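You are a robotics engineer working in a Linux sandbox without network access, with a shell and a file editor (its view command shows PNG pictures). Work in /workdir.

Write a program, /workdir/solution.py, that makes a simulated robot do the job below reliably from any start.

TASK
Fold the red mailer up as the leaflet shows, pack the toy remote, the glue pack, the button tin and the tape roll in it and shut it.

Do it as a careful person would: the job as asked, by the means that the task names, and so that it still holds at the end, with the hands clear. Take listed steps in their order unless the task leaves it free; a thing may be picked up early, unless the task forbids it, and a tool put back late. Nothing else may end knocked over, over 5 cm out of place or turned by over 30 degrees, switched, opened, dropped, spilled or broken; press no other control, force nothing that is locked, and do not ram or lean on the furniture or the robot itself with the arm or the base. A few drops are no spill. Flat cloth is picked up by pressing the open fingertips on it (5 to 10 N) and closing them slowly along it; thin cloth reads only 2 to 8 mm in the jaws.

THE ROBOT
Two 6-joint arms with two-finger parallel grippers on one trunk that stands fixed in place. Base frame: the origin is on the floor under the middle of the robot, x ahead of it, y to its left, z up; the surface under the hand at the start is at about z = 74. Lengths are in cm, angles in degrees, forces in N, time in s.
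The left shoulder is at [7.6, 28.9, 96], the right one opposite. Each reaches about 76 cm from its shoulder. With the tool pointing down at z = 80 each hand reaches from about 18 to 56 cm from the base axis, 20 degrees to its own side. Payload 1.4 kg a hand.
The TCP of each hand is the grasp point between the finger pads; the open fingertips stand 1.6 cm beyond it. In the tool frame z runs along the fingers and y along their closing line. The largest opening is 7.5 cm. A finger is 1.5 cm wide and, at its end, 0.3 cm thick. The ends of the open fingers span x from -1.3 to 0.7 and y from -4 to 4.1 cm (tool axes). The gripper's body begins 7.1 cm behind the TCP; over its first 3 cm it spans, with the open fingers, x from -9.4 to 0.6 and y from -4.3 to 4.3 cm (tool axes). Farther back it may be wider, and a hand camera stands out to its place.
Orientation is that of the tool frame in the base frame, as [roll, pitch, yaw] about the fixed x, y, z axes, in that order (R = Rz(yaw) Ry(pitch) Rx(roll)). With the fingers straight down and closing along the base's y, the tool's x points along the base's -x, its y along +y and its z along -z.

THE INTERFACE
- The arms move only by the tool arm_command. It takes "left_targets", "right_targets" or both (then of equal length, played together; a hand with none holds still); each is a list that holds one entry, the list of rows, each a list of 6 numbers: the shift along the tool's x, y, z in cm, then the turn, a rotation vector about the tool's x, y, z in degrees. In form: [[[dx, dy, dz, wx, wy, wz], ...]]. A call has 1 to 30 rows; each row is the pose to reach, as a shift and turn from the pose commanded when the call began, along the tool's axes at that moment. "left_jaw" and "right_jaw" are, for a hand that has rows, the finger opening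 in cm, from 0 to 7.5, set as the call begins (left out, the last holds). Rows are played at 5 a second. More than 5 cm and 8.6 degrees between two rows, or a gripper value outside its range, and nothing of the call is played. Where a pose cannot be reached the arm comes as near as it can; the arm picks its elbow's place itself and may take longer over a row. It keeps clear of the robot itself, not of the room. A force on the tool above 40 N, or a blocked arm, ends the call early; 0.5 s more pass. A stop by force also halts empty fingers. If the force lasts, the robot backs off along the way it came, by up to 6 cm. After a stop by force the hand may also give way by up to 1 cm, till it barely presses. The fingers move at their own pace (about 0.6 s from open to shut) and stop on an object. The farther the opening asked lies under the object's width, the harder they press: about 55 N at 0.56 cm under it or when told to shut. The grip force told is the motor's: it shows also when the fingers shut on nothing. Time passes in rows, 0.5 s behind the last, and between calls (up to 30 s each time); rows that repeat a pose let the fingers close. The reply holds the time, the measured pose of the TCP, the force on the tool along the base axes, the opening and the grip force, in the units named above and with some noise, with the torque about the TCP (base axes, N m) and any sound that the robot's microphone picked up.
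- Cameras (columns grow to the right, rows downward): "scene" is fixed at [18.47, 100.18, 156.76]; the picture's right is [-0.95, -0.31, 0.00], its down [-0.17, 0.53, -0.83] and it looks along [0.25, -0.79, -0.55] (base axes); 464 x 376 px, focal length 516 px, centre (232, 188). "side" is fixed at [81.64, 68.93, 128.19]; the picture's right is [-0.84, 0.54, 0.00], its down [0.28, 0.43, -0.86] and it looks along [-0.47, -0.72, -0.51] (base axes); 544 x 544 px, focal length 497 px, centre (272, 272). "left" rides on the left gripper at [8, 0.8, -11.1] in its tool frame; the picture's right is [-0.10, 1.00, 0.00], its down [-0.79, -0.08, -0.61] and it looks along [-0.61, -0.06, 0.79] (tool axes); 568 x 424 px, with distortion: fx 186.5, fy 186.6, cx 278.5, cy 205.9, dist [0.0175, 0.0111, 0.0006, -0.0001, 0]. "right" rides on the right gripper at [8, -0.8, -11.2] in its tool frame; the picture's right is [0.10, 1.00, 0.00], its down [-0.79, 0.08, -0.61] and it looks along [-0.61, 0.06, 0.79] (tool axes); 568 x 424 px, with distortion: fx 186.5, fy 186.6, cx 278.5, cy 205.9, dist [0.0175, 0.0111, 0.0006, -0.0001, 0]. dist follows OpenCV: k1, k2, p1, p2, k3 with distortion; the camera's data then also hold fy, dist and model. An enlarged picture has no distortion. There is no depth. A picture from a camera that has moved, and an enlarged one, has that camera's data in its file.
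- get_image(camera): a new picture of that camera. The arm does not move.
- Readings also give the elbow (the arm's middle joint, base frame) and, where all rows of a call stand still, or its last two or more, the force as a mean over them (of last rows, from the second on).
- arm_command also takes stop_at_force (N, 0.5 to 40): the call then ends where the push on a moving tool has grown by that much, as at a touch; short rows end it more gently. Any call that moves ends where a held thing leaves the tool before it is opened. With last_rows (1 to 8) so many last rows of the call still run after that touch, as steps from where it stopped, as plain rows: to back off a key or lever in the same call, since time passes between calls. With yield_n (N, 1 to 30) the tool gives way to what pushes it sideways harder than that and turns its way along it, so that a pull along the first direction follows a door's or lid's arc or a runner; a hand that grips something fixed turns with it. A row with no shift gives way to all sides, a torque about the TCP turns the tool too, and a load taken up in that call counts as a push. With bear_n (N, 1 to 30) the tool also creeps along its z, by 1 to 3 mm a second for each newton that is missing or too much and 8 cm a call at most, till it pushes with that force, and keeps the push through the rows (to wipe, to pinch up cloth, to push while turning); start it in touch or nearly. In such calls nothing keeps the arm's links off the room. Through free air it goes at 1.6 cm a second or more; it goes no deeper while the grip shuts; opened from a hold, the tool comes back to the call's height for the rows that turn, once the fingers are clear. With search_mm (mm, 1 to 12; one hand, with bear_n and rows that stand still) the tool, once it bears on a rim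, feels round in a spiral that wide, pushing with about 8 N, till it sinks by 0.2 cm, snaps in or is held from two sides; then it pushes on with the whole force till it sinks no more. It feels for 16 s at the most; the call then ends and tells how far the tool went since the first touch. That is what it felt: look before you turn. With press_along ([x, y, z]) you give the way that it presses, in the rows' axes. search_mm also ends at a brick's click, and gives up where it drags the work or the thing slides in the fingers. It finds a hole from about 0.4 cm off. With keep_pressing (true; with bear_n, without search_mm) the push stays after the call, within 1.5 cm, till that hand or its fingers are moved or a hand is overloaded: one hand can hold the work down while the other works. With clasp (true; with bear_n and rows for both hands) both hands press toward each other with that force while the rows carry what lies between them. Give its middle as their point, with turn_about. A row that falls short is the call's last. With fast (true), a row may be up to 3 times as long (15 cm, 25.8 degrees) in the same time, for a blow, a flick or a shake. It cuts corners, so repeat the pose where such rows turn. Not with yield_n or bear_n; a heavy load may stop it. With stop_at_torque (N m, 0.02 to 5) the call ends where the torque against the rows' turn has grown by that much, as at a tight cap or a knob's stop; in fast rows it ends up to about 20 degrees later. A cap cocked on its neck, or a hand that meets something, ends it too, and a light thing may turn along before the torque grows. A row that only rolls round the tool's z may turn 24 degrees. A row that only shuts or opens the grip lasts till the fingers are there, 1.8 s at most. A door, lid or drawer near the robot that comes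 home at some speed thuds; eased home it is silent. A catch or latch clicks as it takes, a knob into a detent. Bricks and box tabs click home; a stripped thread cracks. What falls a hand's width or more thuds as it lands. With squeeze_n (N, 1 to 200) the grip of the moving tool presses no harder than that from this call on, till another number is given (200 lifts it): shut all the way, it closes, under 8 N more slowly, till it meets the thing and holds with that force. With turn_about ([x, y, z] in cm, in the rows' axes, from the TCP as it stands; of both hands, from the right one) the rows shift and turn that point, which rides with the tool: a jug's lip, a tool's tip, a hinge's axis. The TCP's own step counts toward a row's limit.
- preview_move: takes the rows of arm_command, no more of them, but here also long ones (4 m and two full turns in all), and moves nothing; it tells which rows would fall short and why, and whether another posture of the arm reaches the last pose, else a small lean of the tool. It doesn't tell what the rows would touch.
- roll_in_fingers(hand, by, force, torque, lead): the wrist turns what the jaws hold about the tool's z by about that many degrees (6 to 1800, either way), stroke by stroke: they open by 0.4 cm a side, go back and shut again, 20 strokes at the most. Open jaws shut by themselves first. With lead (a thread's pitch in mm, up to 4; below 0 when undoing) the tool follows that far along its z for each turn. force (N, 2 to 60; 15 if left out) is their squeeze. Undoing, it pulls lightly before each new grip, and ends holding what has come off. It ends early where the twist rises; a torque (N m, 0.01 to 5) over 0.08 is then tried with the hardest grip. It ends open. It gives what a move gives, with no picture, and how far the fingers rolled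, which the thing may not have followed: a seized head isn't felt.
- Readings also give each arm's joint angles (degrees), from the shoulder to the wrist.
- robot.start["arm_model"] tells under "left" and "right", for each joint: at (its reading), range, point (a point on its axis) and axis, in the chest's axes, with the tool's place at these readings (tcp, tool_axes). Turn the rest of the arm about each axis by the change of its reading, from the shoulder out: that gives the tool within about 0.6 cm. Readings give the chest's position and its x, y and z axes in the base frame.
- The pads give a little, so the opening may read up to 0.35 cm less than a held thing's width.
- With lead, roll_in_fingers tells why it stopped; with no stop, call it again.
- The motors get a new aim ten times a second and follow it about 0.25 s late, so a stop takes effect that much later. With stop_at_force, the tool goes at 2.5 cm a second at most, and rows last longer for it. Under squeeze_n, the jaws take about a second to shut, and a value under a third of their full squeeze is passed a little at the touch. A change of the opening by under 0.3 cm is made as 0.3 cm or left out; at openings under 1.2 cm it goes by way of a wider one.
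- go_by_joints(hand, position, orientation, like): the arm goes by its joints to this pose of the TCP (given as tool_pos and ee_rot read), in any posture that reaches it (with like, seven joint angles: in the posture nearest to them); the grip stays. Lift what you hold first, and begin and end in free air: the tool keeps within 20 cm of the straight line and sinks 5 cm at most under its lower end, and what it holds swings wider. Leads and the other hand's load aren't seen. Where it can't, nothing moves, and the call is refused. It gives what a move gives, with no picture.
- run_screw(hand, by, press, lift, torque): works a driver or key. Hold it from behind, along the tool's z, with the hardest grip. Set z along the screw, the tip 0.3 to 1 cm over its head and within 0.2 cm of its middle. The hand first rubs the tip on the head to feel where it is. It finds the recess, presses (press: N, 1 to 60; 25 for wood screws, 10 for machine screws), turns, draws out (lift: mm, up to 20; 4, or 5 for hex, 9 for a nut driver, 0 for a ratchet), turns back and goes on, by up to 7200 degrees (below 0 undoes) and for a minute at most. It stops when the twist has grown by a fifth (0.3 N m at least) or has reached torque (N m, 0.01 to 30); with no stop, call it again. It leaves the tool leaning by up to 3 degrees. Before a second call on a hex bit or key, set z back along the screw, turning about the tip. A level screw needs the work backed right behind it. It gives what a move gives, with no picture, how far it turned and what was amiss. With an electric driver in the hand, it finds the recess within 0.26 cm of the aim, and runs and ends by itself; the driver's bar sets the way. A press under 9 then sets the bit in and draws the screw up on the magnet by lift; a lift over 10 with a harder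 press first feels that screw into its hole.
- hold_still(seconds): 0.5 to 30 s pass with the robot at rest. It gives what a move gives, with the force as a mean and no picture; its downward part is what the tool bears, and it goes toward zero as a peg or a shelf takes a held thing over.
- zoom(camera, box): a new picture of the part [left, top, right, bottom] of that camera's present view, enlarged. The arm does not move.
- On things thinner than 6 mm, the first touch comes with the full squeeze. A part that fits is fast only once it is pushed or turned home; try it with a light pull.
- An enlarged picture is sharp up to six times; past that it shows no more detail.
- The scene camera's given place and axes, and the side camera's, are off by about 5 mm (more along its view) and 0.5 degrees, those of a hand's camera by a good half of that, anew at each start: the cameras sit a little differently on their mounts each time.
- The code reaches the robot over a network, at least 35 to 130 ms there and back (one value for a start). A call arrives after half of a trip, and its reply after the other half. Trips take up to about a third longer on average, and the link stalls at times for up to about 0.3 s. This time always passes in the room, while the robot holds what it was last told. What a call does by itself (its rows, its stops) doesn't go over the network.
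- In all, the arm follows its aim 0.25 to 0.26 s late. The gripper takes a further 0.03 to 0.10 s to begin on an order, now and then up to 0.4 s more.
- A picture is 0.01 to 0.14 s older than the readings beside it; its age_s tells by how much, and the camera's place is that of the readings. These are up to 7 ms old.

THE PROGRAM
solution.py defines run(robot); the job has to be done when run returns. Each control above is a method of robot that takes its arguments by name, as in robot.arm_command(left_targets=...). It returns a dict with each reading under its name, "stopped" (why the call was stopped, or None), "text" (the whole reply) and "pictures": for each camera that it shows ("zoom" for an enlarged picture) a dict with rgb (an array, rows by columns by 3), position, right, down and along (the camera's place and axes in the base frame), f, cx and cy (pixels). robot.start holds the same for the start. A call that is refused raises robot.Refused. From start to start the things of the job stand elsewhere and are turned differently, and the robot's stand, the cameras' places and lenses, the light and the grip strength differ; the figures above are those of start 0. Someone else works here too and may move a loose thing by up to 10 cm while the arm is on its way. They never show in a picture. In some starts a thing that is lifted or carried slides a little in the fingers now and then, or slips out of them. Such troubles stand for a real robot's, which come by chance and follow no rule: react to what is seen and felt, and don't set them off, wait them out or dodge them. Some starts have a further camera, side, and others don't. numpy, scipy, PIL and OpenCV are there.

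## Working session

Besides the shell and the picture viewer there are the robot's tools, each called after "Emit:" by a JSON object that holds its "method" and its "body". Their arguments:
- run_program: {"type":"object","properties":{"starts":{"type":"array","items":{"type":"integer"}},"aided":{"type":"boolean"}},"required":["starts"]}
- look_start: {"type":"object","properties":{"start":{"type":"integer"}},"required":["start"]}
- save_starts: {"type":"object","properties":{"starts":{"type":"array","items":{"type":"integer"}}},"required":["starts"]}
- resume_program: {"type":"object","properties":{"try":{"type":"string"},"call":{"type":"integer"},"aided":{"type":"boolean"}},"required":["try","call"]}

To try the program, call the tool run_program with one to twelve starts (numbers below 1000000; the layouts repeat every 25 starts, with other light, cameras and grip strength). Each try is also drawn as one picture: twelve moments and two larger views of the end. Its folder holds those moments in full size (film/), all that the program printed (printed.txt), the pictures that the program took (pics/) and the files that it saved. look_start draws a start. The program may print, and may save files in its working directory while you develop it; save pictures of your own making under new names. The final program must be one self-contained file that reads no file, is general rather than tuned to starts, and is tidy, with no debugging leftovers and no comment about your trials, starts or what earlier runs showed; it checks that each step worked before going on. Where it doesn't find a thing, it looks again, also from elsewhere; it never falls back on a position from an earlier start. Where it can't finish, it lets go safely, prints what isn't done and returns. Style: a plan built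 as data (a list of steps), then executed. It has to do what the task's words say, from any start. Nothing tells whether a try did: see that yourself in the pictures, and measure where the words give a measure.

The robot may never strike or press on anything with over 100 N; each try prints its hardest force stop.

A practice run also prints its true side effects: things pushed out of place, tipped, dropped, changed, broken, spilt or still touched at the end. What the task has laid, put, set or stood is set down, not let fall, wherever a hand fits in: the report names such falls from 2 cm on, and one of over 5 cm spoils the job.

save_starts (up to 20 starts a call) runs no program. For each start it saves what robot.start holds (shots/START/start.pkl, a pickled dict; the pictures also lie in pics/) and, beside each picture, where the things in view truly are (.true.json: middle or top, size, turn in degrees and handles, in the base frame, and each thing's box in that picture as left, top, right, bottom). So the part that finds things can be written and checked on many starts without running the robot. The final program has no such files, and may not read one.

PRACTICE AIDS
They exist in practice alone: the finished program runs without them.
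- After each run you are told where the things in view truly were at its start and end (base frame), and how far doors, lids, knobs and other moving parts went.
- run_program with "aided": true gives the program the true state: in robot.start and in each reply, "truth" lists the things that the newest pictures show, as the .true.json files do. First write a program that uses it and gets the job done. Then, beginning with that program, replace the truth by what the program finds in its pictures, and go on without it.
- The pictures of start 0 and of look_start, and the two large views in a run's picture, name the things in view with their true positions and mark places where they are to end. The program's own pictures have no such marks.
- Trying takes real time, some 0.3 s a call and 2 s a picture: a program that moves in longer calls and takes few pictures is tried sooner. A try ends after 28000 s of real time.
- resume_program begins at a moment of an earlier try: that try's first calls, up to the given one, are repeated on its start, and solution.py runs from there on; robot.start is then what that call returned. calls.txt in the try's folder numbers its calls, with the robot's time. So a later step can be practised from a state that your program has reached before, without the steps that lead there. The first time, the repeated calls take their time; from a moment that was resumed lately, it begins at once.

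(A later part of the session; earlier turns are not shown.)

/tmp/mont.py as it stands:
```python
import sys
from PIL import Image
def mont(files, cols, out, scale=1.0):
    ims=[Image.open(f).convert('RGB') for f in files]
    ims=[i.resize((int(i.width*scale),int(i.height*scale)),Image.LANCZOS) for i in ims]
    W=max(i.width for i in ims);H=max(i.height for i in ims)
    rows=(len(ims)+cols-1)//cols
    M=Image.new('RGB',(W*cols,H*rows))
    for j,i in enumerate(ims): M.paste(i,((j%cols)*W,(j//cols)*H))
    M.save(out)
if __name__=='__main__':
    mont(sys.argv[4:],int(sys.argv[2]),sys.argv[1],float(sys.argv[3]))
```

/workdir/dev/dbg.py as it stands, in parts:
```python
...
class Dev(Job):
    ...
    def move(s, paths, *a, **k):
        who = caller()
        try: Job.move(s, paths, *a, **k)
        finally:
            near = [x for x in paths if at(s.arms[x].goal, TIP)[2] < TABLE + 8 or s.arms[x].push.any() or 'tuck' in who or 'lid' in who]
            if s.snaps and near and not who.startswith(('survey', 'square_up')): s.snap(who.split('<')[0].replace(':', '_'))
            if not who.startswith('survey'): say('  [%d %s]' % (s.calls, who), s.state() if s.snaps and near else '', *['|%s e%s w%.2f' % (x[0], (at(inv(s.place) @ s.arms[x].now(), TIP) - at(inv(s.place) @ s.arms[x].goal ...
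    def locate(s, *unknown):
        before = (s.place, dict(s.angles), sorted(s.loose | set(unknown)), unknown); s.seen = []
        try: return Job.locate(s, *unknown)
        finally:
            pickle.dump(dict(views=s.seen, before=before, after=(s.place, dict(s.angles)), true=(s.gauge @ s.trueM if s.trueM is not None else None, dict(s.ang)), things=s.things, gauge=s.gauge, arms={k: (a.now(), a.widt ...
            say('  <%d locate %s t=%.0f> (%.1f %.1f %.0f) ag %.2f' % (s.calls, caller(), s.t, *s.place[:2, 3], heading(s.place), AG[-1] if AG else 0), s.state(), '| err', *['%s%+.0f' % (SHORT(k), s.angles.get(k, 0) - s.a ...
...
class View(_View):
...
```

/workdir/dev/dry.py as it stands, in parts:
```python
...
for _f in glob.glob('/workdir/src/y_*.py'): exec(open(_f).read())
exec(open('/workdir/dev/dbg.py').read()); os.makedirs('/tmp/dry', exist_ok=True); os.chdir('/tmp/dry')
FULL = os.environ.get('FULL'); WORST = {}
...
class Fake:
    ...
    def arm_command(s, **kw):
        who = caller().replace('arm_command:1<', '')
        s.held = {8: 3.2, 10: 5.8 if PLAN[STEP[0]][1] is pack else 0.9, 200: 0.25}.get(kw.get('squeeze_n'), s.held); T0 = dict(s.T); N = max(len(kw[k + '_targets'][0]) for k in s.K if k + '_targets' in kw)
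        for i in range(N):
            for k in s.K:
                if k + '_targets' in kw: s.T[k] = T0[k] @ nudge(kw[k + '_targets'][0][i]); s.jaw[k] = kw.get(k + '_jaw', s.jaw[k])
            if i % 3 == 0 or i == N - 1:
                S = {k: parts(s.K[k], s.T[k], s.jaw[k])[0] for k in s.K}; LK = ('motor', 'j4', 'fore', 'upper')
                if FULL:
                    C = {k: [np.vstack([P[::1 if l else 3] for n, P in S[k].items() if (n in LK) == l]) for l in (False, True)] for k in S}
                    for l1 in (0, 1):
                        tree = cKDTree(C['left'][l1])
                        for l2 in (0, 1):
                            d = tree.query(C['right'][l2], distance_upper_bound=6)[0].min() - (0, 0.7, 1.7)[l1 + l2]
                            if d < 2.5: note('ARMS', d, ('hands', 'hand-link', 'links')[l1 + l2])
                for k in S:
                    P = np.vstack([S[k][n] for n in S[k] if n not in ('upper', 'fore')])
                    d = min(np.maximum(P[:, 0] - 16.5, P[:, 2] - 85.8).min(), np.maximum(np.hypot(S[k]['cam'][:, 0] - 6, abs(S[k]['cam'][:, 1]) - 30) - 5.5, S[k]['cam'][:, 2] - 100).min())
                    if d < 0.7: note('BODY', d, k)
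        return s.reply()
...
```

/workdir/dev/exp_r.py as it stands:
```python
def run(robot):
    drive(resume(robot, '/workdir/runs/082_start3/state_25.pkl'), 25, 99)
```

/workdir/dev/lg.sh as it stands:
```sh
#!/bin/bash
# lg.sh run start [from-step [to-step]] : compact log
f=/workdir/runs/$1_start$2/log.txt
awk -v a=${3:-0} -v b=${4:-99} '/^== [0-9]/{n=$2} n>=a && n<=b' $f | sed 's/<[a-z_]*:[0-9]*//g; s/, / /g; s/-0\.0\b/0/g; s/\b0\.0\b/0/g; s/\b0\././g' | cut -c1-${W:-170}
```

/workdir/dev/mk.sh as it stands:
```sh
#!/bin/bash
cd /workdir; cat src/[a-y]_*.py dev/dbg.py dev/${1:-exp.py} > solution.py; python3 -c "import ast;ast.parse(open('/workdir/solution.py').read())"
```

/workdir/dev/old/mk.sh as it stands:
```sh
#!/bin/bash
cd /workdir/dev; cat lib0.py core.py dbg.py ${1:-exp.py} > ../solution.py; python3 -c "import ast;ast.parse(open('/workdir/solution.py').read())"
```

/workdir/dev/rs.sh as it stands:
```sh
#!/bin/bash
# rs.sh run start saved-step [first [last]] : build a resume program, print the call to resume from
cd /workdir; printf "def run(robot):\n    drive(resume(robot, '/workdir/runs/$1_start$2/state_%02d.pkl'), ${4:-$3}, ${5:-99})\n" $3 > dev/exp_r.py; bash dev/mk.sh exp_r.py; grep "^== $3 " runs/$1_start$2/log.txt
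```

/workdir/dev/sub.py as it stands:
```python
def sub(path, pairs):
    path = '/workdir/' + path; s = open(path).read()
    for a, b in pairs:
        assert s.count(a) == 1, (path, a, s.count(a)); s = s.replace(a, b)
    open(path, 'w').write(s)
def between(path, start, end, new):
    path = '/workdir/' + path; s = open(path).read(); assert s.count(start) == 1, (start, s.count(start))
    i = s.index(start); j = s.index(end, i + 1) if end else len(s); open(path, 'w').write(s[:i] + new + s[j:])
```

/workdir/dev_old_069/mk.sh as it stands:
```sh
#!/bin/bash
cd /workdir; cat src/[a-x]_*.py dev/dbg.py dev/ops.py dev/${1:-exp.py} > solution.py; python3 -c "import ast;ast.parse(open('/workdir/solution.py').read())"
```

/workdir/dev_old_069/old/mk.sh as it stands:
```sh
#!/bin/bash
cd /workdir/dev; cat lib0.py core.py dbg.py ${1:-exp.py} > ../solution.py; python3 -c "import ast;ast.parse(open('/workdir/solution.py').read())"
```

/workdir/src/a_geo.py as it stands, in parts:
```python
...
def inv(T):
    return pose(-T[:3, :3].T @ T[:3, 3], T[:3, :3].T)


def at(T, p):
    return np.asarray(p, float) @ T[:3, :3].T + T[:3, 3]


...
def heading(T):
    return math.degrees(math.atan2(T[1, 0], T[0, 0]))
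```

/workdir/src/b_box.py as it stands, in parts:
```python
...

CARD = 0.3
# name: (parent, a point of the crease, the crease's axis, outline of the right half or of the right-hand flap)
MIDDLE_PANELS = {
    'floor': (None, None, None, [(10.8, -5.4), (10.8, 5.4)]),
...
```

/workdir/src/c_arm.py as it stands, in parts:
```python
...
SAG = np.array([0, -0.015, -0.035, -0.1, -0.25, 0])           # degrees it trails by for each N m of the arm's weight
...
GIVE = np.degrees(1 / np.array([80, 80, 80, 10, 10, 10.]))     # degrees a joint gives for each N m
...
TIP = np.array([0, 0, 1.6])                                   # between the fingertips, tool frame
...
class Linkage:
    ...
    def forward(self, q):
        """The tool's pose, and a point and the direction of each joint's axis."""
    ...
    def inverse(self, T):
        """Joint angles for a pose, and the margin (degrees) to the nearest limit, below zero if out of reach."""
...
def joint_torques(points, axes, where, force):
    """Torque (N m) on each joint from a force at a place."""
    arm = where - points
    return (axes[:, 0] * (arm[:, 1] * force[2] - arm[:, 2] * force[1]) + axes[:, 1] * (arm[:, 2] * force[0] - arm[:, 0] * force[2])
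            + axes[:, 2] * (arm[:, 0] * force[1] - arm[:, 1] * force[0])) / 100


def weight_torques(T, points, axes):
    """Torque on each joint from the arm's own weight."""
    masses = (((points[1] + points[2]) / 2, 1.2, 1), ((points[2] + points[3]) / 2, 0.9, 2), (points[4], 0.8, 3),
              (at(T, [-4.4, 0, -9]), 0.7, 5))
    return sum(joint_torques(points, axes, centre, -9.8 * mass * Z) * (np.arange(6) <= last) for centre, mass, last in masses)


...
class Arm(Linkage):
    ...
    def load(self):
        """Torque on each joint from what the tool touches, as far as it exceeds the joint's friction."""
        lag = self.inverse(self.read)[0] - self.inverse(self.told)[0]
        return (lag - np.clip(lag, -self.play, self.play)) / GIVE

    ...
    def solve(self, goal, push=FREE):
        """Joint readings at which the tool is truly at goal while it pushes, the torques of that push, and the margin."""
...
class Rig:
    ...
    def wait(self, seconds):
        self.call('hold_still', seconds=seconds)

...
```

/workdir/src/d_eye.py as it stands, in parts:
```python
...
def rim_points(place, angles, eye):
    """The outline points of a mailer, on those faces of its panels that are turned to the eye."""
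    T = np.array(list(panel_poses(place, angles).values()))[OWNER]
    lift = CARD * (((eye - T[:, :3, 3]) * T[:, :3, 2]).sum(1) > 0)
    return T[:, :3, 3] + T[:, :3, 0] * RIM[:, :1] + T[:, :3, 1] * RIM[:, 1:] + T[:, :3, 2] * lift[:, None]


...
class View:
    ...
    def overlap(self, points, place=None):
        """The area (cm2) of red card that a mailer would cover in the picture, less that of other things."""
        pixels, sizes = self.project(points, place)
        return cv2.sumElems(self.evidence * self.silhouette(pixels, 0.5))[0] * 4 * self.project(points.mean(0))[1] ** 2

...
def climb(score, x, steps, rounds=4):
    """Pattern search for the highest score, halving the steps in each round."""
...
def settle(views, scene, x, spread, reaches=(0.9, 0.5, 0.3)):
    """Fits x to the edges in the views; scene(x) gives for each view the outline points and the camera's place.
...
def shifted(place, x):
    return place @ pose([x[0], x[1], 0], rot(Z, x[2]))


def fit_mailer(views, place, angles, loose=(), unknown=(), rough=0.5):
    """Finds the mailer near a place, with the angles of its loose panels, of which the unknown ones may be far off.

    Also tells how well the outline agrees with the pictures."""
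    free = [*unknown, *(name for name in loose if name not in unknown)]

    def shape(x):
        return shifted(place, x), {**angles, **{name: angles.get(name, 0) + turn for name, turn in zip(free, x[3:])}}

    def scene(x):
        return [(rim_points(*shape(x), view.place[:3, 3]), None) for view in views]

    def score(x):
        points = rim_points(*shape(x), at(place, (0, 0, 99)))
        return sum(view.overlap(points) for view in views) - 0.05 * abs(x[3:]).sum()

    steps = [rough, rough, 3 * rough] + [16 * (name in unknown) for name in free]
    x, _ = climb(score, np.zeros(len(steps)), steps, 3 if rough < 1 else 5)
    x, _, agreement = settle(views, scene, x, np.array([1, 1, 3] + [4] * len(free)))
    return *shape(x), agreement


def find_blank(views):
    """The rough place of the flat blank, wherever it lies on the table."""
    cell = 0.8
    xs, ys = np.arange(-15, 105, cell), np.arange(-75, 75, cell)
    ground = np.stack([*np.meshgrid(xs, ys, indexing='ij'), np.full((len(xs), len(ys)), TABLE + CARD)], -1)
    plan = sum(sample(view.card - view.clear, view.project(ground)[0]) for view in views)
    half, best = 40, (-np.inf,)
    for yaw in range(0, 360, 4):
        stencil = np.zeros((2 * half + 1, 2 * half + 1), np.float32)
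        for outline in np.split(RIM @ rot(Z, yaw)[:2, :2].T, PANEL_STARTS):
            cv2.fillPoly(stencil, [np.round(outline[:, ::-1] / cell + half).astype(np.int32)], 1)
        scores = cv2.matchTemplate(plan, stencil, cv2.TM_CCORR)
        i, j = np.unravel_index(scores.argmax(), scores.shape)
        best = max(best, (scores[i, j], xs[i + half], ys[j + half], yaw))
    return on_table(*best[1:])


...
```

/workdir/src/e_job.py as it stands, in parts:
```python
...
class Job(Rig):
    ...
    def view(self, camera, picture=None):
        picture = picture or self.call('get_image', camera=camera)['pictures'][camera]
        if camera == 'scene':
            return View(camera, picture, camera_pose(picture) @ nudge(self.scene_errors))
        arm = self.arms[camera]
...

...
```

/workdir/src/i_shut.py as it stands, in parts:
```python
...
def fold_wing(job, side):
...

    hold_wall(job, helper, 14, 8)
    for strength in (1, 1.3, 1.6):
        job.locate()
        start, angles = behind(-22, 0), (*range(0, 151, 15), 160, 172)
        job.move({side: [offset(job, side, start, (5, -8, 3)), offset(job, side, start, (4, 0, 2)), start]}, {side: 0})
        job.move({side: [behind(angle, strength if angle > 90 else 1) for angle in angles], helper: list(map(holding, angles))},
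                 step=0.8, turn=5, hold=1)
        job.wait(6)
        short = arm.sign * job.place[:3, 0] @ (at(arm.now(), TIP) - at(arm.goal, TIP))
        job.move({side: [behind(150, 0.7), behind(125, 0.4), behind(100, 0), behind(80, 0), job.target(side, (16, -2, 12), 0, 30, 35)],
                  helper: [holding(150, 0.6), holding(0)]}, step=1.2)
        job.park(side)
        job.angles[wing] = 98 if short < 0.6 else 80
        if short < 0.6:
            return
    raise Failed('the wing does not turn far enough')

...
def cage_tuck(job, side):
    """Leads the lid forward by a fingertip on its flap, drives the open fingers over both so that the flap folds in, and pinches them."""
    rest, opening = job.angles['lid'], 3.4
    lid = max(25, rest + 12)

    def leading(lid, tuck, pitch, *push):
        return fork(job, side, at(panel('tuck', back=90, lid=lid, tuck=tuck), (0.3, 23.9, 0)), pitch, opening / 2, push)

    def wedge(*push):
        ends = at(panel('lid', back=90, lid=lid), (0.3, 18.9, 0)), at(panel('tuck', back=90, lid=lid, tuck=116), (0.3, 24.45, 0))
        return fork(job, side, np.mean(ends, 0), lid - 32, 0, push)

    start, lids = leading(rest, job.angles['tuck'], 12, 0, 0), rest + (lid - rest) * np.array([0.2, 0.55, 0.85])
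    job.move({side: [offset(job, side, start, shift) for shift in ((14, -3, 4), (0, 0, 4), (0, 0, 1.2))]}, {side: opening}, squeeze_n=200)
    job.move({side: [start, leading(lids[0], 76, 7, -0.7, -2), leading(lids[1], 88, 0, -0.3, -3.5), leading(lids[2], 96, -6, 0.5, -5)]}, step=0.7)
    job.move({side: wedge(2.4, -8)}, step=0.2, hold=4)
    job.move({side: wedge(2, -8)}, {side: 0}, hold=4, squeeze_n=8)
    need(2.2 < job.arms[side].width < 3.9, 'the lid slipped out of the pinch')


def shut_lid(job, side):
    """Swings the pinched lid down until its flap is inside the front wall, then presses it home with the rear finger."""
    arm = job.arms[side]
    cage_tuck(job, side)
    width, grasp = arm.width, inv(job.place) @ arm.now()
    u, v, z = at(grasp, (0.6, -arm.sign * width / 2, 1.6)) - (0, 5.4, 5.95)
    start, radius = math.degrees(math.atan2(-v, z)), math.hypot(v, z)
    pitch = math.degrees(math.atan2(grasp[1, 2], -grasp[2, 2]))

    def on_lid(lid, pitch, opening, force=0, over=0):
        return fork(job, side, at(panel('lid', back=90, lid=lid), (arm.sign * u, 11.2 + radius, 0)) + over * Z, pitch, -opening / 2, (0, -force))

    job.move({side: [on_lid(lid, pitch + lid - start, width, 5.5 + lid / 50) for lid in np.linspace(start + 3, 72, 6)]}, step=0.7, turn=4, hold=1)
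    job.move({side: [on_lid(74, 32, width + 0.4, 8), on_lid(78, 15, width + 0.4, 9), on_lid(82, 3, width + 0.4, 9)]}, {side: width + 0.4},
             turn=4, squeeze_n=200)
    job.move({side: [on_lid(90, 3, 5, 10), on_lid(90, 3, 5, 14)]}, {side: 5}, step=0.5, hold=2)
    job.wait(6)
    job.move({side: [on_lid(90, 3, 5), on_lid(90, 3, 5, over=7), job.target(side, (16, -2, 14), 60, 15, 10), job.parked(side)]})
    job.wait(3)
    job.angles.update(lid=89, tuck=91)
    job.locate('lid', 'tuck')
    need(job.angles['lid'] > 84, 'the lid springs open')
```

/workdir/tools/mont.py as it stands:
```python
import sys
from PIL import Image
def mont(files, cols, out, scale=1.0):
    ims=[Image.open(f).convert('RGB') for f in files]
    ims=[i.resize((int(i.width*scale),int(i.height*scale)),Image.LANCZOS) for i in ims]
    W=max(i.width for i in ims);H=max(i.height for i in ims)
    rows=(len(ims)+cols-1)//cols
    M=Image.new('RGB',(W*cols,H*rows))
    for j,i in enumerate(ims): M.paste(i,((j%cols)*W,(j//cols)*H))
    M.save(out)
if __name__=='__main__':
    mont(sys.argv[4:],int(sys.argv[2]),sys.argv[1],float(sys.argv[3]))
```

Emit:
{"method": "resume_program", "body": {"try": "082_start3", "call": 550, "aided": true}}

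```text
start 3: the program ran to its end; ended at 766 s after 23 calls; force stops 0; side effects: none; picture: runs/086_start3/film.png
truly, at the start (base frame, cm): red mailer middle [38.8, -1.6, 74.1], turned -68.0 degrees; toy remote middle [60.8, 41.3, 75.7], turned 68.0 degrees; red mailer inside top [39.1, -1.4, 74.3], turned -68.0 degrees; glue pack middle [45.5, -34.9, 75.8], turned -104.0 degrees; button tin middle [34.5, -33.7, 75.8], turned -96.0 degrees; tape roll middle [55.5, 29.4, 75.7], turned 156.0 degrees; red mailer right front ear middle [36.1, -16.6, 74.1], turned to -0.0 degrees (shut 90.0, open 0.0); red mailer front wall middle [31.1, -4.7, 74.1], turned to -0.0 degrees (shut 90.0, open 0.0); red mailer right outer wall middle [44.0, -14.3, 74.1], turned to -0.0 degrees (shut 90.0, open 0.0); red mailer right wall top middle [45.2, -17.3, 74.1], turned to 0.0 degrees (shut 90.0, open 0.0); red mailer right inner wall middle [46.4, -20.2, 74.1], turned to 0.0 degrees (shut 90.0, open 0.0); red mailer left front ear middle [26.3, 7.2, 74.1], turned to -0.0 degrees (shut 90.0, open 0.0); red mailer right back ear middle [51.2, -10.4, 74.1], turned to 0.0 degrees (shut 90.0, open 0.0); red mailer back wall middle [46.5, 1.6, 74.1], turned to -0.0 degrees (shut 90.0, open 0.0); red mailer left outer wall middle [33.6, 11.2, 74.1], turned to -0.0 degrees (shut 90.0, open 0.0); goods board middle [39.5, -34.2, 74.4], turned -96.0 degrees
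truly, at the end (base frame, cm): red mailer middle [43.5, -0.1, 74.1], turned -91.0 degrees; toy remote middle [45.6, -0.1, 75.2], turned -92.0 degrees; red mailer inside top [43.9, -0.1, 74.3], turned -91.0 degrees; glue pack middle [41.0, -0.1, 75.3], turned -91.0 degrees; tape roll middle [41.1, 6.1, 75.2], turned 158.0 degrees; red mailer right wall top middle [43.2, -10.6, 80.0], turned to 81.7 degrees (shut 90.0, open 0.0); red mailer left wall top middle [43.7, 10.4, 80.0], turned to 86.4 degrees (shut 90.0, open 0.0); goods board middle [39.5, -34.2, 74.4], turned -96.0 degrees; red mailer right outer wall middle [43.2, -10.9, 77.1], turned to 89.6 degrees (shut 90.0, open 0.0); red mailer left outer wall middle [43.8, 10.8, 77.1], turned to 89.5 degrees (shut 90.0, open 0.0); red mailer right inner wall middle [43.2, -10.2, 77.2], turned to 97.5 degrees (shut 90.0, open 0.0); red mailer left inner wall middle [43.7, 10.0, 77.1], turned to 92.9 degrees (shut 90.0, open 0.0); red mailer left lid wing middle [43.8, 9.5, 77.6], turned to 92.3 degrees (shut 90.0, open 0.0); red mailer right lid wing middle [43.3, -9.4, 77.7], turned to 102.1 degrees (shut 90.0, open 0.0); red mailer lid middle [43.5, -0.1, 79.7], turned to 91.5 degrees (shut 90.0, open 0.0); red mailer front wall middle [38.1, 0.0, 77.0], turned to 89.6 degrees (shut 90.0, open 0.0)
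truly, parts that move: red mailer right front ear turns from 90 (shut) to 0 (open) degrees: -0 at the start, -0 to -0 on the way, -0 at the end; red mailer front wall turns from 90 (shut) to 0 (open) degrees: -0 at the start, -0 to 89.6 on the way, 89.6 at the end; red mailer right outer wall turns from 90 (shut) to 0 (open) degrees: -0 at the start, -0 to 89.6 on the way, 89.6 at the end; red mailer right wall top turns from 90 (shut) to 0 (open) degrees: 0 at the start, 0 to 81.7 on the way, 81.7 at the end; red mailer right inner wall turns from 90 (shut) to 0 (open) degrees: 0 at the start, 0 to 97.6 on the way, 97.5 at the end; red mailer left front ear turns from 90 (shut) to 0 (open) degrees: -0 at the start, -0 to -0 on the way, -0 at the end; red mailer right back ear turns from 90 (shut) to 0 (open) degrees: 0 at the start, 0 to 0 on the way, 0 at the end; red mailer back wall turns from 90 (shut) to 0 (open) degrees: -0 at the start, -0 to 91.2 on the way, 90.9 at the end
done 25 t 766
```

```bash
cd /workdir; W=200 bash dev/lg.sh 086 3 25 25 | grep -v moved | head -14; python3 tools/mont.py /tmp/m.png 4 0.55 $(ls runs/086_start3/s*.jpg | sed -n 2,9p)
```

```text
== 25 shut the lid call 550 t 723
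  [552 cage_tuck:13] lid=-12 tuck=68 LT=86 LI=93 LW=92 d(.1 -.2 0) |r e[-.2 -.3 -.1] w3.40
  [554 cage_tuck:14] lid=16 tuck=102 LT=86 LI=93 LW=92 d(.1 -.2 0) |r e[0 .2 0] w3.43
  [556 cage_tuck:15] lid=21 tuck=116 LT=86 LI=93 LW=92 d(.1 -.2 0) |r e[-.1 .1 .1] w3.37
  [558 cage_tuck:16] lid=21 tuck=116 LT=86 LI=93 LW=92 d(0 -.1 0) |r e[-.2 .1 .1] w3.23
  !! call 559 shut_lid:12 stopped in row 17 (right hand): the held thing left the tool; the commanded pose is now the measured one
  [561 shut_lid:12] lid=92 tuck=88 LT=86 LI=93 LW=92 d(.5 1.0 0) |r e[1.9 -2.2 -3.1] w0.00
  [563 shut_lid:13] lid=92 tuck=88 LT=86 LI=93 LW=92 d(.5 1.4 0) |r e[2.1 -2.5 -2.5] w3.60
  [565 shut_lid:15] lid=92 tuck=88 LT=86 LI=93 LW=92 d(.4 2.1 1) |r e[3.0 -3.4 -3.7] w5.02
  [568 shut_lid:17] lid=92 tuck=88 LT=86 LI=93 LW=92 d(.2 2.5 1) |r e[-.2 0 .2] w5.02
  <572 locate shut_lid:20 t=764> (44.0 .2 -91) ag .93 lid=92 tuck=88 LT=86 LI=93 LW=92 d(-.1 -.1 1) | err lid+40 tuck+30
== end call 573
```

View /tmp/m.png

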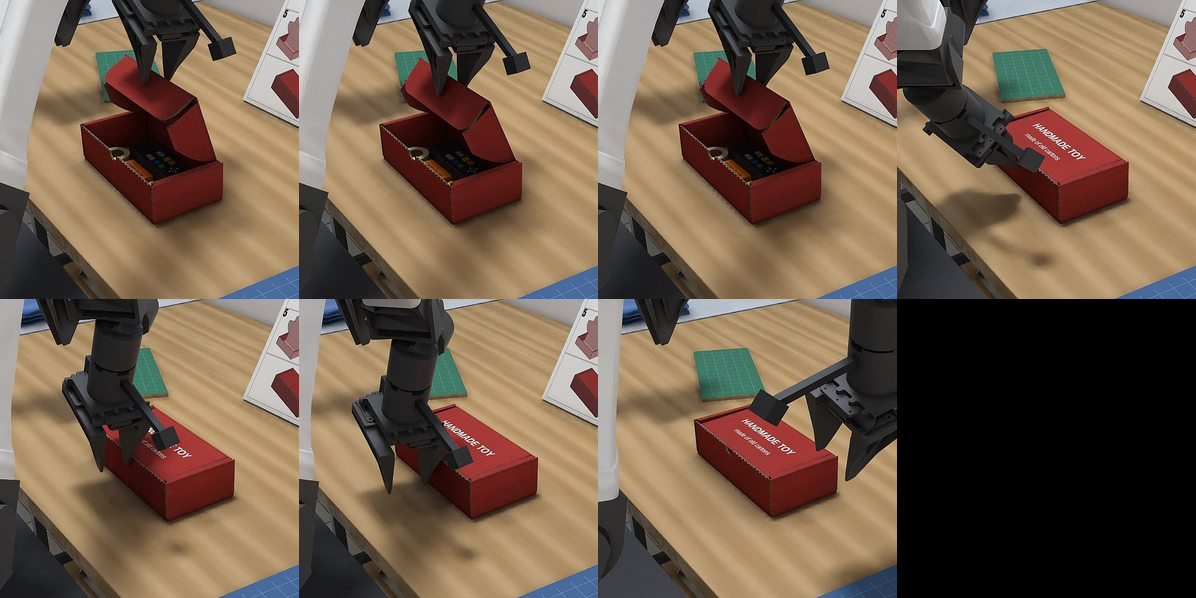

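```bash
cd /workdir; cat > /tmp/e1.py <<'EOF'
exec(open('/workdir/dev/sub.py').read())
sub('src/i_shut.py', [("""    job.move({side: [on_lid(lid, pitch + lid - start, width, 5.5 + lid / 50) for lid in np.linspace(start + 3, 72, 6)]}, step=0.7, turn=4, hold=1)
""", """    for lid in np.linspace(start + 3, 72, 6):
        job.move({side: on_lid(lid, pitch + lid - start, width, 4.5)}, step=0.7, turn=4)
""")])
sub('dev/dbg.py', [("""round(1).tolist(), s.arms[x].width) for x in paths])""", """round(1).tolist(), s.arms[x].width) + s.force(x) for x in paths])"""),
("""    def locate(s, *unknown):""", """    def force(s, x):
        a = s.arms[x]
        if not a.push.any(): return ''
        T, P, A = a.forward(a.q); lag = a.inverse(a.told)[0] - a.inverse(a.read)[0] - SAG * weight_torques(T, P, A); tau = (lag - a.play * a.heading * 0.7) / GIVE
        J = np.array([joint_torques(P, A, at(T, TIP), e) for e in np.eye(3)] + list(A.T / 100)).T; W = 1 / (a.play / GIVE); S = np.array([9, 9, 9, 15, 15, 15.])
        w = S * np.linalg.solve((J * S).T * W ** 2 @ (J * S) + np.eye(6) * .25, (J * S).T * W ** 2 @ tau)
        return ' F%s' % (s.place[:3, :3].T @ w[:3]).round(1).tolist()
    def locate(s, *unknown):""")])
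EOF
python3 /tmp/e1.py; bash dev/rs.sh 082 3 25
```

```text
== 25 shut the lid call 550 t 723
```

Emit:
{"method": "resume_program", "body": {"try": "082_start3", "call": 550, "aided": true}}

```text
start 3: the program ran to its end; ended at 770 s after 32 calls; force stops 0; side effects: none; picture: runs/087_start3/film.png
truly, at the start (base frame, cm): red mailer middle [38.8, -1.6, 74.1], turned -68.0 degrees; toy remote middle [60.8, 41.3, 75.7], turned 68.0 degrees; red mailer inside top [39.1, -1.4, 74.3], turned -68.0 degrees; glue pack middle [45.5, -34.9, 75.8], turned -104.0 degrees; button tin middle [34.5, -33.7, 75.8], turned -96.0 degrees; tape roll middle [55.5, 29.4, 75.7], turned 156.0 degrees; red mailer right front ear middle [36.1, -16.6, 74.1], turned to -0.0 degrees (shut 90.0, open 0.0); red mailer front wall middle [31.1, -4.7, 74.1], turned to -0.0 degrees (shut 90.0, open 0.0); red mailer right outer wall middle [44.0, -14.3, 74.1], turned to -0.0 degrees (shut 90.0, open 0.0); red mailer right wall top middle [45.2, -17.3, 74.1], turned to 0.0 degrees (shut 90.0, open 0.0); red mailer right inner wall middle [46.4, -20.2, 74.1], turned to 0.0 degrees (shut 90.0, open 0.0); red mailer left front ear middle [26.3, 7.2, 74.1], turned to -0.0 degrees (shut 90.0, open 0.0); red mailer right back ear middle [51.2, -10.4, 74.1], turned to 0.0 degrees (shut 90.0, open 0.0); red mailer back wall middle [46.5, 1.6, 74.1], turned to -0.0 degrees (shut 90.0, open 0.0); red mailer left outer wall middle [33.6, 11.2, 74.1], turned to -0.0 degrees (shut 90.0, open 0.0); goods board middle [39.5, -34.2, 74.4], turned -96.0 degrees
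truly, at the end (base frame, cm): red mailer middle [42.0, 0.0, 74.1], turned -92.0 degrees; toy remote middle [44.2, 0.1, 75.2], turned -93.0 degrees; red mailer inside top [42.4, 0.0, 74.3], turned -92.0 degrees; glue pack middle [39.5, 0.1, 75.3], turned -91.0 degrees; tape roll middle [39.7, 6.2, 75.2], turned 157.0 degrees; red mailer right wall top middle [41.7, -10.5, 80.0], turned to 81.7 degrees (shut 90.0, open 0.0); red mailer left wall top middle [42.3, 10.6, 80.0], turned to 86.4 degrees (shut 90.0, open 0.0); goods board middle [39.5, -34.2, 74.4], turned -96.0 degrees; red mailer right outer wall middle [41.6, -10.8, 77.1], turned to 89.6 degrees (shut 90.0, open 0.0); red mailer left outer wall middle [42.4, 10.9, 77.1], turned to 89.5 degrees (shut 90.0, open 0.0); red mailer right inner wall middle [41.7, -10.1, 77.2], turned to 97.5 degrees (shut 90.0, open 0.0); red mailer left inner wall middle [42.3, 10.2, 77.1], turned to 92.9 degrees (shut 90.0, open 0.0); red mailer left lid wing middle [42.4, 9.6, 77.6], turned to 92.3 degrees (shut 90.0, open 0.0); red mailer right lid wing middle [41.8, -9.2, 77.6], turned to 102.1 degrees (shut 90.0, open 0.0); red mailer lid middle [42.1, 0.0, 79.7], turned to 91.5 degrees (shut 90.0, open 0.0); red mailer front wall middle [36.6, 0.2, 77.0], turned to 89.3 degrees (shut 90.0, open 0.0)
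truly, parts that move: red mailer right front ear turns from 90 (shut) to 0 (open) degrees: -0 at the start, -0 to -0 on the way, -0 at the end; red mailer front wall turns from 90 (shut) to 0 (open) degrees: -0 at the start, -0 to 89.4 on the way, 89.3 at the end; red mailer right outer wall turns from 90 (shut) to 0 (open) degrees: -0 at the start, -0 to 89.6 on the way, 89.6 at the end; red mailer right wall top turns from 90 (shut) to 0 (open) degrees: 0 at the start, 0 to 81.7 on the way, 81.7 at the end; red mailer right inner wall turns from 90 (shut) to 0 (open) degrees: 0 at the start, 0 to 97.6 on the way, 97.5 at the end; red mailer left front ear turns from 90 (shut) to 0 (open) degrees: -0 at the start, -0 to -0 on the way, -0 at the end; red mailer right back ear turns from 90 (shut) to 0 (open) degrees: 0 at the start, 0 to 0 on the way, 0 at the end; red mailer back wall turns from 90 (shut) to 0 (open) degrees: -0 at the start, -0 to 91.3 on the way, 91.1 at the end
done 25 t 770
```

```bash
cd /workdir; W=200 bash dev/lg.sh 087 3 25 25 | grep -v moved | sed 's/LT=86 LI=93 LW=92//' | head -20
```

```text
== 25 shut the lid call 550 t 723
  [552 cage_tuck:13] lid=-12 tuck=68  d(.1 -.2 0) |r e[-.2 -.3 -.1] w3.40
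  [554 cage_tuck:14] lid=16 tuck=103  d(.1 -.2 0) |r e[0 .2 -.1] w3.43 F[.3 .5 -3.9]
  [556 cage_tuck:15] lid=21 tuck=114  d(.1 -.2 0) |r e[-.1 .1 .3] w3.40 F[-.7 2.3 -9.5]
  [558 cage_tuck:16] lid=21 tuck=116  d(.1 -.1 0) |r e[-.1 .1 .2] w3.07 F[-.3 1.8 -8.6]
  [560 shut_lid:13] lid=23 tuck=116  d(.1 -.1 0) |r e[-.1 -.2 0] w3.07 F[0 -.1 -4.6]
  [562 shut_lid:13] lid=33 tuck=116  d(.1 -.1 0) |r e[0 -.3 -.1] w3.04 F[-.1 -.1 -4.5]
  [564 shut_lid:13] lid=44 tuck=116  d(.1 -.1 0) |r e[0 -.4 -.2] w3.00 F[-.1 0 -4.4]
  [566 shut_lid:13] lid=59 tuck=113  d(.1 -.1 0) |r e[.1 -.7 -.8] w2.97 F[.8 -.7 -1.9]
  [568 shut_lid:13] lid=68 tuck=111  d(.1 -.1 0) |r e[.1 -.7 -.7] w2.94 F[.3 .2 -3.7]
  [570 shut_lid:13] lid=88 tuck=92  d(0 .4 0) |r e[.4 -1.2 -1.6] w1.39 F[.6 .2 -2.3]
  [572 shut_lid:14] lid=91 tuck=88  d(.1 .4 0) |r e[1.3 -1.5 -1.4] w3.43 F[.3 .4 -5.2]
  [574 shut_lid:16] lid=92 tuck=88  d(.1 .9 0) |r e[.9 -.9 -.1] w5.02 F[-1.0 0 -18.4]
  [577 shut_lid:18] lid=92 tuck=88  d(.1 1.0 0) |r e[0 -.2 0] w5.02
  <581 locate shut_lid:21 t=768> (42.5 .3 -91) ag .94 lid=92 tuck=88  d(0 -.1 -0) | err lid+40 tuck+30
== end call 582
```

```bash
cd /workdir; cat > /tmp/e1.py <<'EOF'
exec(open('/workdir/dev/sub.py').read())
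between('src/i_shut.py', "    for lid in np.linspace(start + 3, 72, 6):", "    job.wait(6)\n    job.move({side: [on_lid(90, 3, 5), on", """    job.move({side: [on_lid(lid, pitch + lid - start, width, np.interp(lid, (25, 45, 70), (4.3, 3.5, 3)))
                     for lid in np.linspace(start + 3, 71, 6)]}, step=0.5, turn=4, hold=1)
    job.move({side: [on_lid(73, 32, width + 0.4, 4.5), on_lid(78, 15, width + 0.4, 5), on_lid(84, 3, width + 0.4, 5)]},
             {side: width + 0.4}, turn=4, squeeze_n=200)
    job.move({side: [on_lid(90, 3, 5, 6), on_lid(90, 3, 5, 10)]}, {side: 5}, step=0.5, hold=2)
""")
sub('src/i_shut.py', [('hold=4, squeeze_n=8)', 'hold=4, squeeze_n=10)')])
between('src/d_eye.py', 'def fit_mailer', 'def find_blank', '''def fit_mailer(views, place, angles, loose=(), unknown=(), rough=0.5):
    """Finds the mailer near a place, with the angles of its loose panels, of which the unknown ones may be far off.

    Also tells how well the outline agrees with the pictures."""
    free = [*unknown, *(name for name in loose if name not in unknown)]

    def shape(x):
        turned = {name: min(angles.get(name, 0) + turn, STOPS.get(name, 175)) for name, turn in zip(free, x[3:])}
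        return shifted(place, x), {**angles, **turned}

    def scene(x):
        return [(rim_points(*shape(x), view.place[:3, 3]), None) for view in views]

    def score(x):
        points = rim_points(*shape(x), at(place, (0, 0, 99)))
        return sum(view.overlap(points) for view in views) - 0.05 * abs(x[3:]).sum()

    steps = [rough, rough, 3 * rough] + [16 * (name in unknown) for name in free]
    x, best = climb(score, np.zeros(len(steps)), steps, 3 if rough < 1 else 5)
    for leap in np.eye(len(x))[3:3 + len(unknown)]:
        other = max((x + turn * leap for turn in range(-112, 49, 16)), key=score)
        if score(other) > best + 5:
            x, best = climb(score, other, steps, 3 if rough < 1 else 5)
    x, _, agreement = settle(views, scene, x, np.array([1, 1, 3] + [4] * len(free)))
    return *shape(x), agreement


''')
sub('src/b_box.py', [("CARD = 0.3\n", "CARD = 0.3\nSTOPS = {'lid': 92, 'tuck': 116, 'back': 95}\n")])
EOF
python3 /tmp/e1.py; sed -i 's/s.held = {8: 3.2, 10: 5.8 if PLAN\[STEP\[0\]\]\[1\] is pack else 0.9/s.held = {10: 5.8 if PLAN[STEP[0]][1] is pack else 3.2/' dev/dry.py; cat dev/t5.py | head -30; cat dev/base.py
```

```text
exec(open('/workdir/dev/t2.py').read().split("if __name__")[0])
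ims=[]
for r in sys.argv[1:]:
    d=pickle.load(open(r+'/cal.pkl','rb'))
    class J: pass
    job=J(); job.place=d['place']; V=[View(*v) for v in d['views'] if v[1]['rgb'].shape[0]>0][-23:]
    for v in V: v.place=job.place@sight(v,job.place)[0]
    t=time.time(); map_room(job,V); t1=time.time(); B=best_place(job); print(r,len(V),B[:2,3],heading(B),'%.1f %.1f'%(t1-t,time.time()-t1))
    im=np.clip(job.room*40,0,160).astype(np.uint8)+(job.room>0).astype(np.uint8)*60; im=cv2.cvtColor(cv2.resize(im[::-1,::-1],None,fx=2,fy=2,interpolation=0),cv2.COLOR_GRAY2RGB)
    px=lambda P: np.round(np.stack([(70-P[:,1])*4,(90-P[:,0])*4],-1)).astype(np.int32)
    for o in np.split(px(rim_points(B,{},99*Z)),PANEL_STARTS): cv2.polylines(im,[o],True,(255,0,0),1)
    cv2.putText(im,r[-7:],(2,20),0,0.7,(255,255,0),2); ims.append(im)
c=3
while len(ims)%c: ims.append(ims[0]*0)
Image.fromarray(np.vstack([np.hstack(ims[i:i+c]) for i in range(0,len(ims),c)])).save('/tmp/a.png')
import sys, pickle, json, glob, os
for _f in sorted(glob.glob('/workdir/src/[a-x]_*.py')): exec(compile(open(_f).read(), _f, 'exec'))
np.set_printoptions(precision=2, suppress=True, linewidth=200)
def shot(n):
    s = pickle.load(open(f'/workdir/shots/{n}/start.pkl', 'rb')); th = {}
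    for f in glob.glob(f'/workdir/shots/{n}/pics/*.true.json'):
        for t in json.load(open(f))['things']: th[t['name']] = t
    s['truth'] = list(th.values()); return s
```

```bash
cd /workdir; cat > dev/t6.py <<'EOF'
exec(open('/workdir/dev/base.py').read()); import time
for f in sys.argv[1:]:
    d = pickle.load(open(f, 'rb')); V = [View(*v) for v in d['views']][-3:]; place, ang, loose, unk = d['before']; t = time.time()
    for rough in (0.5, 4):
        P, A, ag = fit_mailer(V, place, ang, loose, unk, rough)
        if ag > 0.6: break
    D = inv(P) @ d['true'][0]
    print(f[-22:], 'rough', rough, 'ag %.2f' % ag, 'd', D[:2, 3], '%.0f' % heading(D), {k: (round(A.get(k, 0)), round(d['true'][1].get(k, 0))) for k in loose}, '%.1fs' % (time.time() - t))
EOF
python3 dev/t6.py runs/082_start3/v571.pkl runs/085_start3/v570.pkl runs/086_start3/v572.pkl runs/087_start3/v581.pkl runs/082_start3/v549.pkl runs/082_start3/v529.pkl
```

```text
ns/082_start3/v571.pkl rough 0.5 ag 0.87 d [ 0.08 -0.1 ] 0 {'lid': (21, 22), 'tuck': (45, 62)} 0.4s
ns/085_start3/v570.pkl rough 4 ag 0.75 d [ 0.04 -0.22] 1 {'lid': (8, 9), 'tuck': (115, 66)} 0.6s
ns/086_start3/v572.pkl rough 0.5 ag 0.94 d [-0.04 -0.11] 1 {'lid': (92, 92), 'tuck': (99, 88)} 0.2s
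ns/087_start3/v581.pkl rough 0.5 ag 0.95 d [-0.01 -0.11] -0 {'lid': (92, 92), 'tuck': (103, 88)} 0.2s
ns/082_start3/v549.pkl rough 0.5 ag 0.90 d [ 0.07 -0.16] 0 {'lid': (-10, -12), 'tuck': (69, 75)} 0.2s
ns/082_start3/v529.pkl rough 0.5 ag 0.89 d [-0.15  0.  ] -0 {'lid': (-3, -2), 'tuck': (1, 0)} 0.2s
```

```bash
cd /workdir; bash dev/rs.sh 082 0 22
```

```text
== 22 fold the left wing in call 492 t 614
```

Emit:
{"method": "resume_program", "body": {"try": "082_start0", "call": 492, "aided": true}}

```text
start 0: the program ran to its end; ended at 766 s after 91 calls; force stops 0; side effects: none; picture: runs/088_start0/film.png
truly, at the start (base frame, cm): red mailer middle [40.5, -7.3, 74.1], turned -133.0 degrees; toy remote middle [43.7, 24.8, 75.7], turned -135.0 degrees; red mailer inside top [40.8, -7.6, 74.3], turned -133.0 degrees; glue pack middle [62.0, -43.4, 75.8], turned -58.0 degrees; button tin middle [53.6, -50.5, 75.8], turned -50.0 degrees; tape roll middle [53.2, 33.6, 75.7], turned -47.0 degrees; red mailer right back ear middle [37.7, -22.3, 74.1], turned to 0.0 degrees (shut 90.0, open 0.0); red mailer right wall top middle [28.9, -19.7, 74.1], turned to 0.0 degrees (shut 90.0, open 0.0); red mailer right lid wing middle [44.5, -27.2, 74.1], turned to 0.0 degrees (shut 90.0, open 0.0); red mailer right outer wall middle [31.1, -17.3, 74.1], turned to -0.0 degrees (shut 90.0, open 0.0); red mailer right inner wall middle [26.7, -22.0, 74.1], turned to 0.0 degrees (shut 90.0, open 0.0); red mailer front wall middle [34.4, -1.6, 74.1], turned to 0.0 degrees (shut 90.0, open 0.0); red mailer left front ear middle [43.3, 7.7, 74.1], turned to -0.0 degrees (shut 90.0, open 0.0); red mailer back wall middle [46.6, -12.9, 74.1], turned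 to -0.0 degrees (shut 90.0, open 0.0); red mailer right front ear middle [25.7, -11.1, 74.1], turned to -0.0 degrees (shut 90.0, open 0.0); red mailer lid middle [52.5, -18.5, 74.1], turned to -0.0 degrees (shut 90.0, open 0.0)
truly, at the end (base frame, cm): red mailer middle [39.5, -6.6, 74.1], turned -90.0 degrees; toy remote middle [41.9, -6.8, 75.2], turned 90.0 degrees; red mailer inside top [39.9, -6.6, 74.3], turned -90.0 degrees; glue pack middle [37.7, -6.6, 75.3], turned -89.0 degrees; button tin middle [37.1, -12.7, 75.3], turned -28.0 degrees; tape roll middle [37.1, -0.7, 75.2], turned -59.0 degrees; red mailer right wall top middle [39.5, -17.1, 80.0], turned to 81.2 degrees (shut 90.0, open 0.0); red mailer left wall top middle [39.5, 4.0, 80.0], turned to 83.5 degrees (shut 90.0, open 0.0); red mailer right outer wall middle [39.5, -17.4, 77.1], turned to 89.6 degrees (shut 90.0, open 0.0); red mailer right front ear middle [36.5, -17.1, 76.9], turned to 89.5 degrees (shut 90.0, open 0.0); red mailer right inner wall middle [39.5, -16.7, 77.2], turned to 98.0 degrees (shut 90.0, open 0.0); red mailer left outer wall middle [39.5, 4.3, 77.1], turned to 89.6 degrees (shut 90.0, open 0.0); red mailer right lid wing middle [39.6, -15.8, 77.6], turned to 102.3 degrees (shut 90.0, open 0.0); red mailer right back ear middle [42.5, -17.1, 76.9], turned to 89.5 degrees (shut 90.0, open 0.0); red mailer left front ear middle [36.5, 3.9, 76.9], turned to 89.5 degrees (shut 90.0, open 0.0); red mailer left inner wall middle [39.5, 3.6, 77.2], turned to 95.7 degrees (shut 90.0, open 0.0)
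truly, parts that move: red mailer right back ear turns from 90 (shut) to 0 (open) degrees: 0 at the start, 0 to 156.1 on the way, 89.5 at the end; red mailer right wall top turns from 90 (shut) to 0 (open) degrees: 0 at the start, 0 to 98.2 on the way, 81.2 at the end; red mailer right lid wing turns from 90 (shut) to 0 (open) degrees: 0 at the start, 0 to 172 on the way, 102.3 at the end; red mailer right outer wall turns from 90 (shut) to 0 (open) degrees: -0 at the start, -0 to 90.4 on the way, 89.6 at the end; red mailer right inner wall turns from 90 (shut) to 0 (open) degrees: 0 at the start, 0 to 110.2 on the way, 98 at the end; red mailer front wall turns from 90 (shut) to 0 (open) degrees: 0 at the start, 0 to 137.7 on the way, 89.2 at the end; red mailer left front ear turns from 90 (shut) to 0 (open) degrees: -0 at the start, -4.2 to 153.5 on the way, 89.5 at the end; red mailer back wall turns from 90 (shut) to 0 (open) degrees: -0 at the start, -0.3 to 91.3 on the way, 91.2 at the end
done 25 t 766
```

```bash
cd /workdir; W=200 bash dev/lg.sh 088 0 22 25 | grep -v "moved\|hold_wall\|release_wall" | head -50; bash dev/rs.sh 082 7 14 14 17
```

```text
== 22 fold the left wing in call 492 t 614
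  <503 locate fold_wing:16 t=623> (39.5 -5.5 -91) ag .74  d(-.4 -.1 -1) | err
  [504 fold_wing:18]  |l e[-.1 -.4 -.7] w0.00
  [507 fold_wing:19] lid=-7 LW=161 d(.2 .3 -3) |l e[-.2 .4 .1] w0.00 F[1.6 1.7 -.3] |r e[0 .1 .1] w0.26 F[0 -2.9 -13.3]
  [510 fold_wing:23] lid=-6 LW=98 d(.1 .2 -3) |l e[0 0 -.1] w0.00 |r e[.1 0 0] w0.26 F[-.2 -.6 -13.9]
  [511 fold_wing:25]  |l e[-.1 .1 0] w0.00
== 23 fold the right wing in call 512 t 647
  <526 locate fold_wing:16 t=662> (39.6 -5.7 -91) ag .82  d(-.2 -.1 1) | err
  [527 fold_wing:18]  |r e[-.1 -.3 .3] w0.00
  [530 fold_wing:19] lid=-9 RW=172 d(-.2 -.1 1) |r e[-.9 .3 .8] w0.00 F[-1.0 4.2 -1.8] |l e[.1 .1 .2] w0.24 F[1.2 -2.8 -16.8]
  [533 fold_wing:23] lid=-9 RW=102 d(-.2 -.1 1) |r e[0 0 .1] w0.00 |l e[0 0 .1] w0.24 F[1.1 -.1 -15.9]
  [534 fold_wing:25]  |r e[.1 0 -.1] w0.00
== 24 crease the tuck flap call 535 t 688
  <540 locate crease_tuck:14 t=689> (39.6 -5.8 -91) ag .79 lid=-2 RW=102 d(-.3 0 1) | err tuck+2
  [542 crease_tuck:16] lid=-2 RW=102 d(-.3 0 1) |r e[.3 -.1 -.1] w4.53
  [544 crease_tuck:17] lid=-2 RW=102 d(-.3 0 1) |r e[.2 .1 -.1] w4.53
  [546 crease_tuck:18] lid=-2 RW=102 d(-.3 0 1) |r e[.2 -.1 -.1] w0.22
  [548 crease_tuck:20] back=83 lid=-32 tuck=116 RW=102 d(-.3 .1 1) |r e[.4 -.2 .6] w0.22 F[-2.7 7.8 -3.5] |l e[0 .1 .1] w0.24 F[1.2 -1.9 -15.9]
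  [551 crease_tuck:23] back=83 lid=-8 tuck=74 RW=102 d(-.3 0 1) |r e[.4 0 -.1] w0.22 |l e[-.1 .1 0] w0.26 F[1.1 -.3 -11.2]
  [553 crease_tuck:24] lid=-10 tuck=74 RW=102 d(-.3 0 1) |r e[0 -.1 0] w4.00
  <560 locate crease_tuck:27 t=724> (39.6 -5.8 -90) ag .84 lid=-10 tuck=74 RW=102 d(-.1 -.2 0) | err tuck-3
== 25 shut the lid call 561 t 726
  [563 cage_tuck:13] lid=-10 tuck=68 RW=102 d(-.1 -.2 0) |r e[-.2 -.3 -.4] w3.41
  [565 cage_tuck:14] lid=18 tuck=100 RW=102 d(-.1 -.2 0) |r e[0 -.1 -.2] w3.41 F[.6 .7 -3.4]
  [567 cage_tuck:15] lid=30 tuck=115 RW=102 d(-.1 -.1 0) |r e[0 -.9 -.7] w2.99 F[-.1 2.7 -7.2]
  [569 cage_tuck:16] lid=30 tuck=116 RW=102 d(-.1 -.1 0) |r e[0 -.8 -.8] w3.32 F[.2 2.3 -6.8]
  [571 shut_lid:12] lid=68 tuck=116 RW=102 d(-.1 -.1 0) |r e[-.1 -.2 .1] w3.28 F[-.8 1.1 -4.8]
  [573 shut_lid:14] lid=89 tuck=91 RW=102 d(.4 -.8 0) |r e[.5 -1.0 -.7] w3.67 F[.8 0 -1.4]
  [575 shut_lid:16] lid=91 tuck=88 RW=102 d(.4 -.6 0) |r e[.3 -.6 -.2] w4.97 F[-.5 -.5 -10.4]
  [578 shut_lid:18] lid=91 tuck=88 RW=102 d(.4 -.6 0) |r e[0 0 0] w4.97
  <582 locate shut_lid:21 t=765> (39.1 -6.3 -90) ag .93 lid=91 tuck=88 RW=102 d(-.1 -.2 -0) | err tuck+19
== end call 583
== 14 roll the right side wall in call 257 t 323
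```

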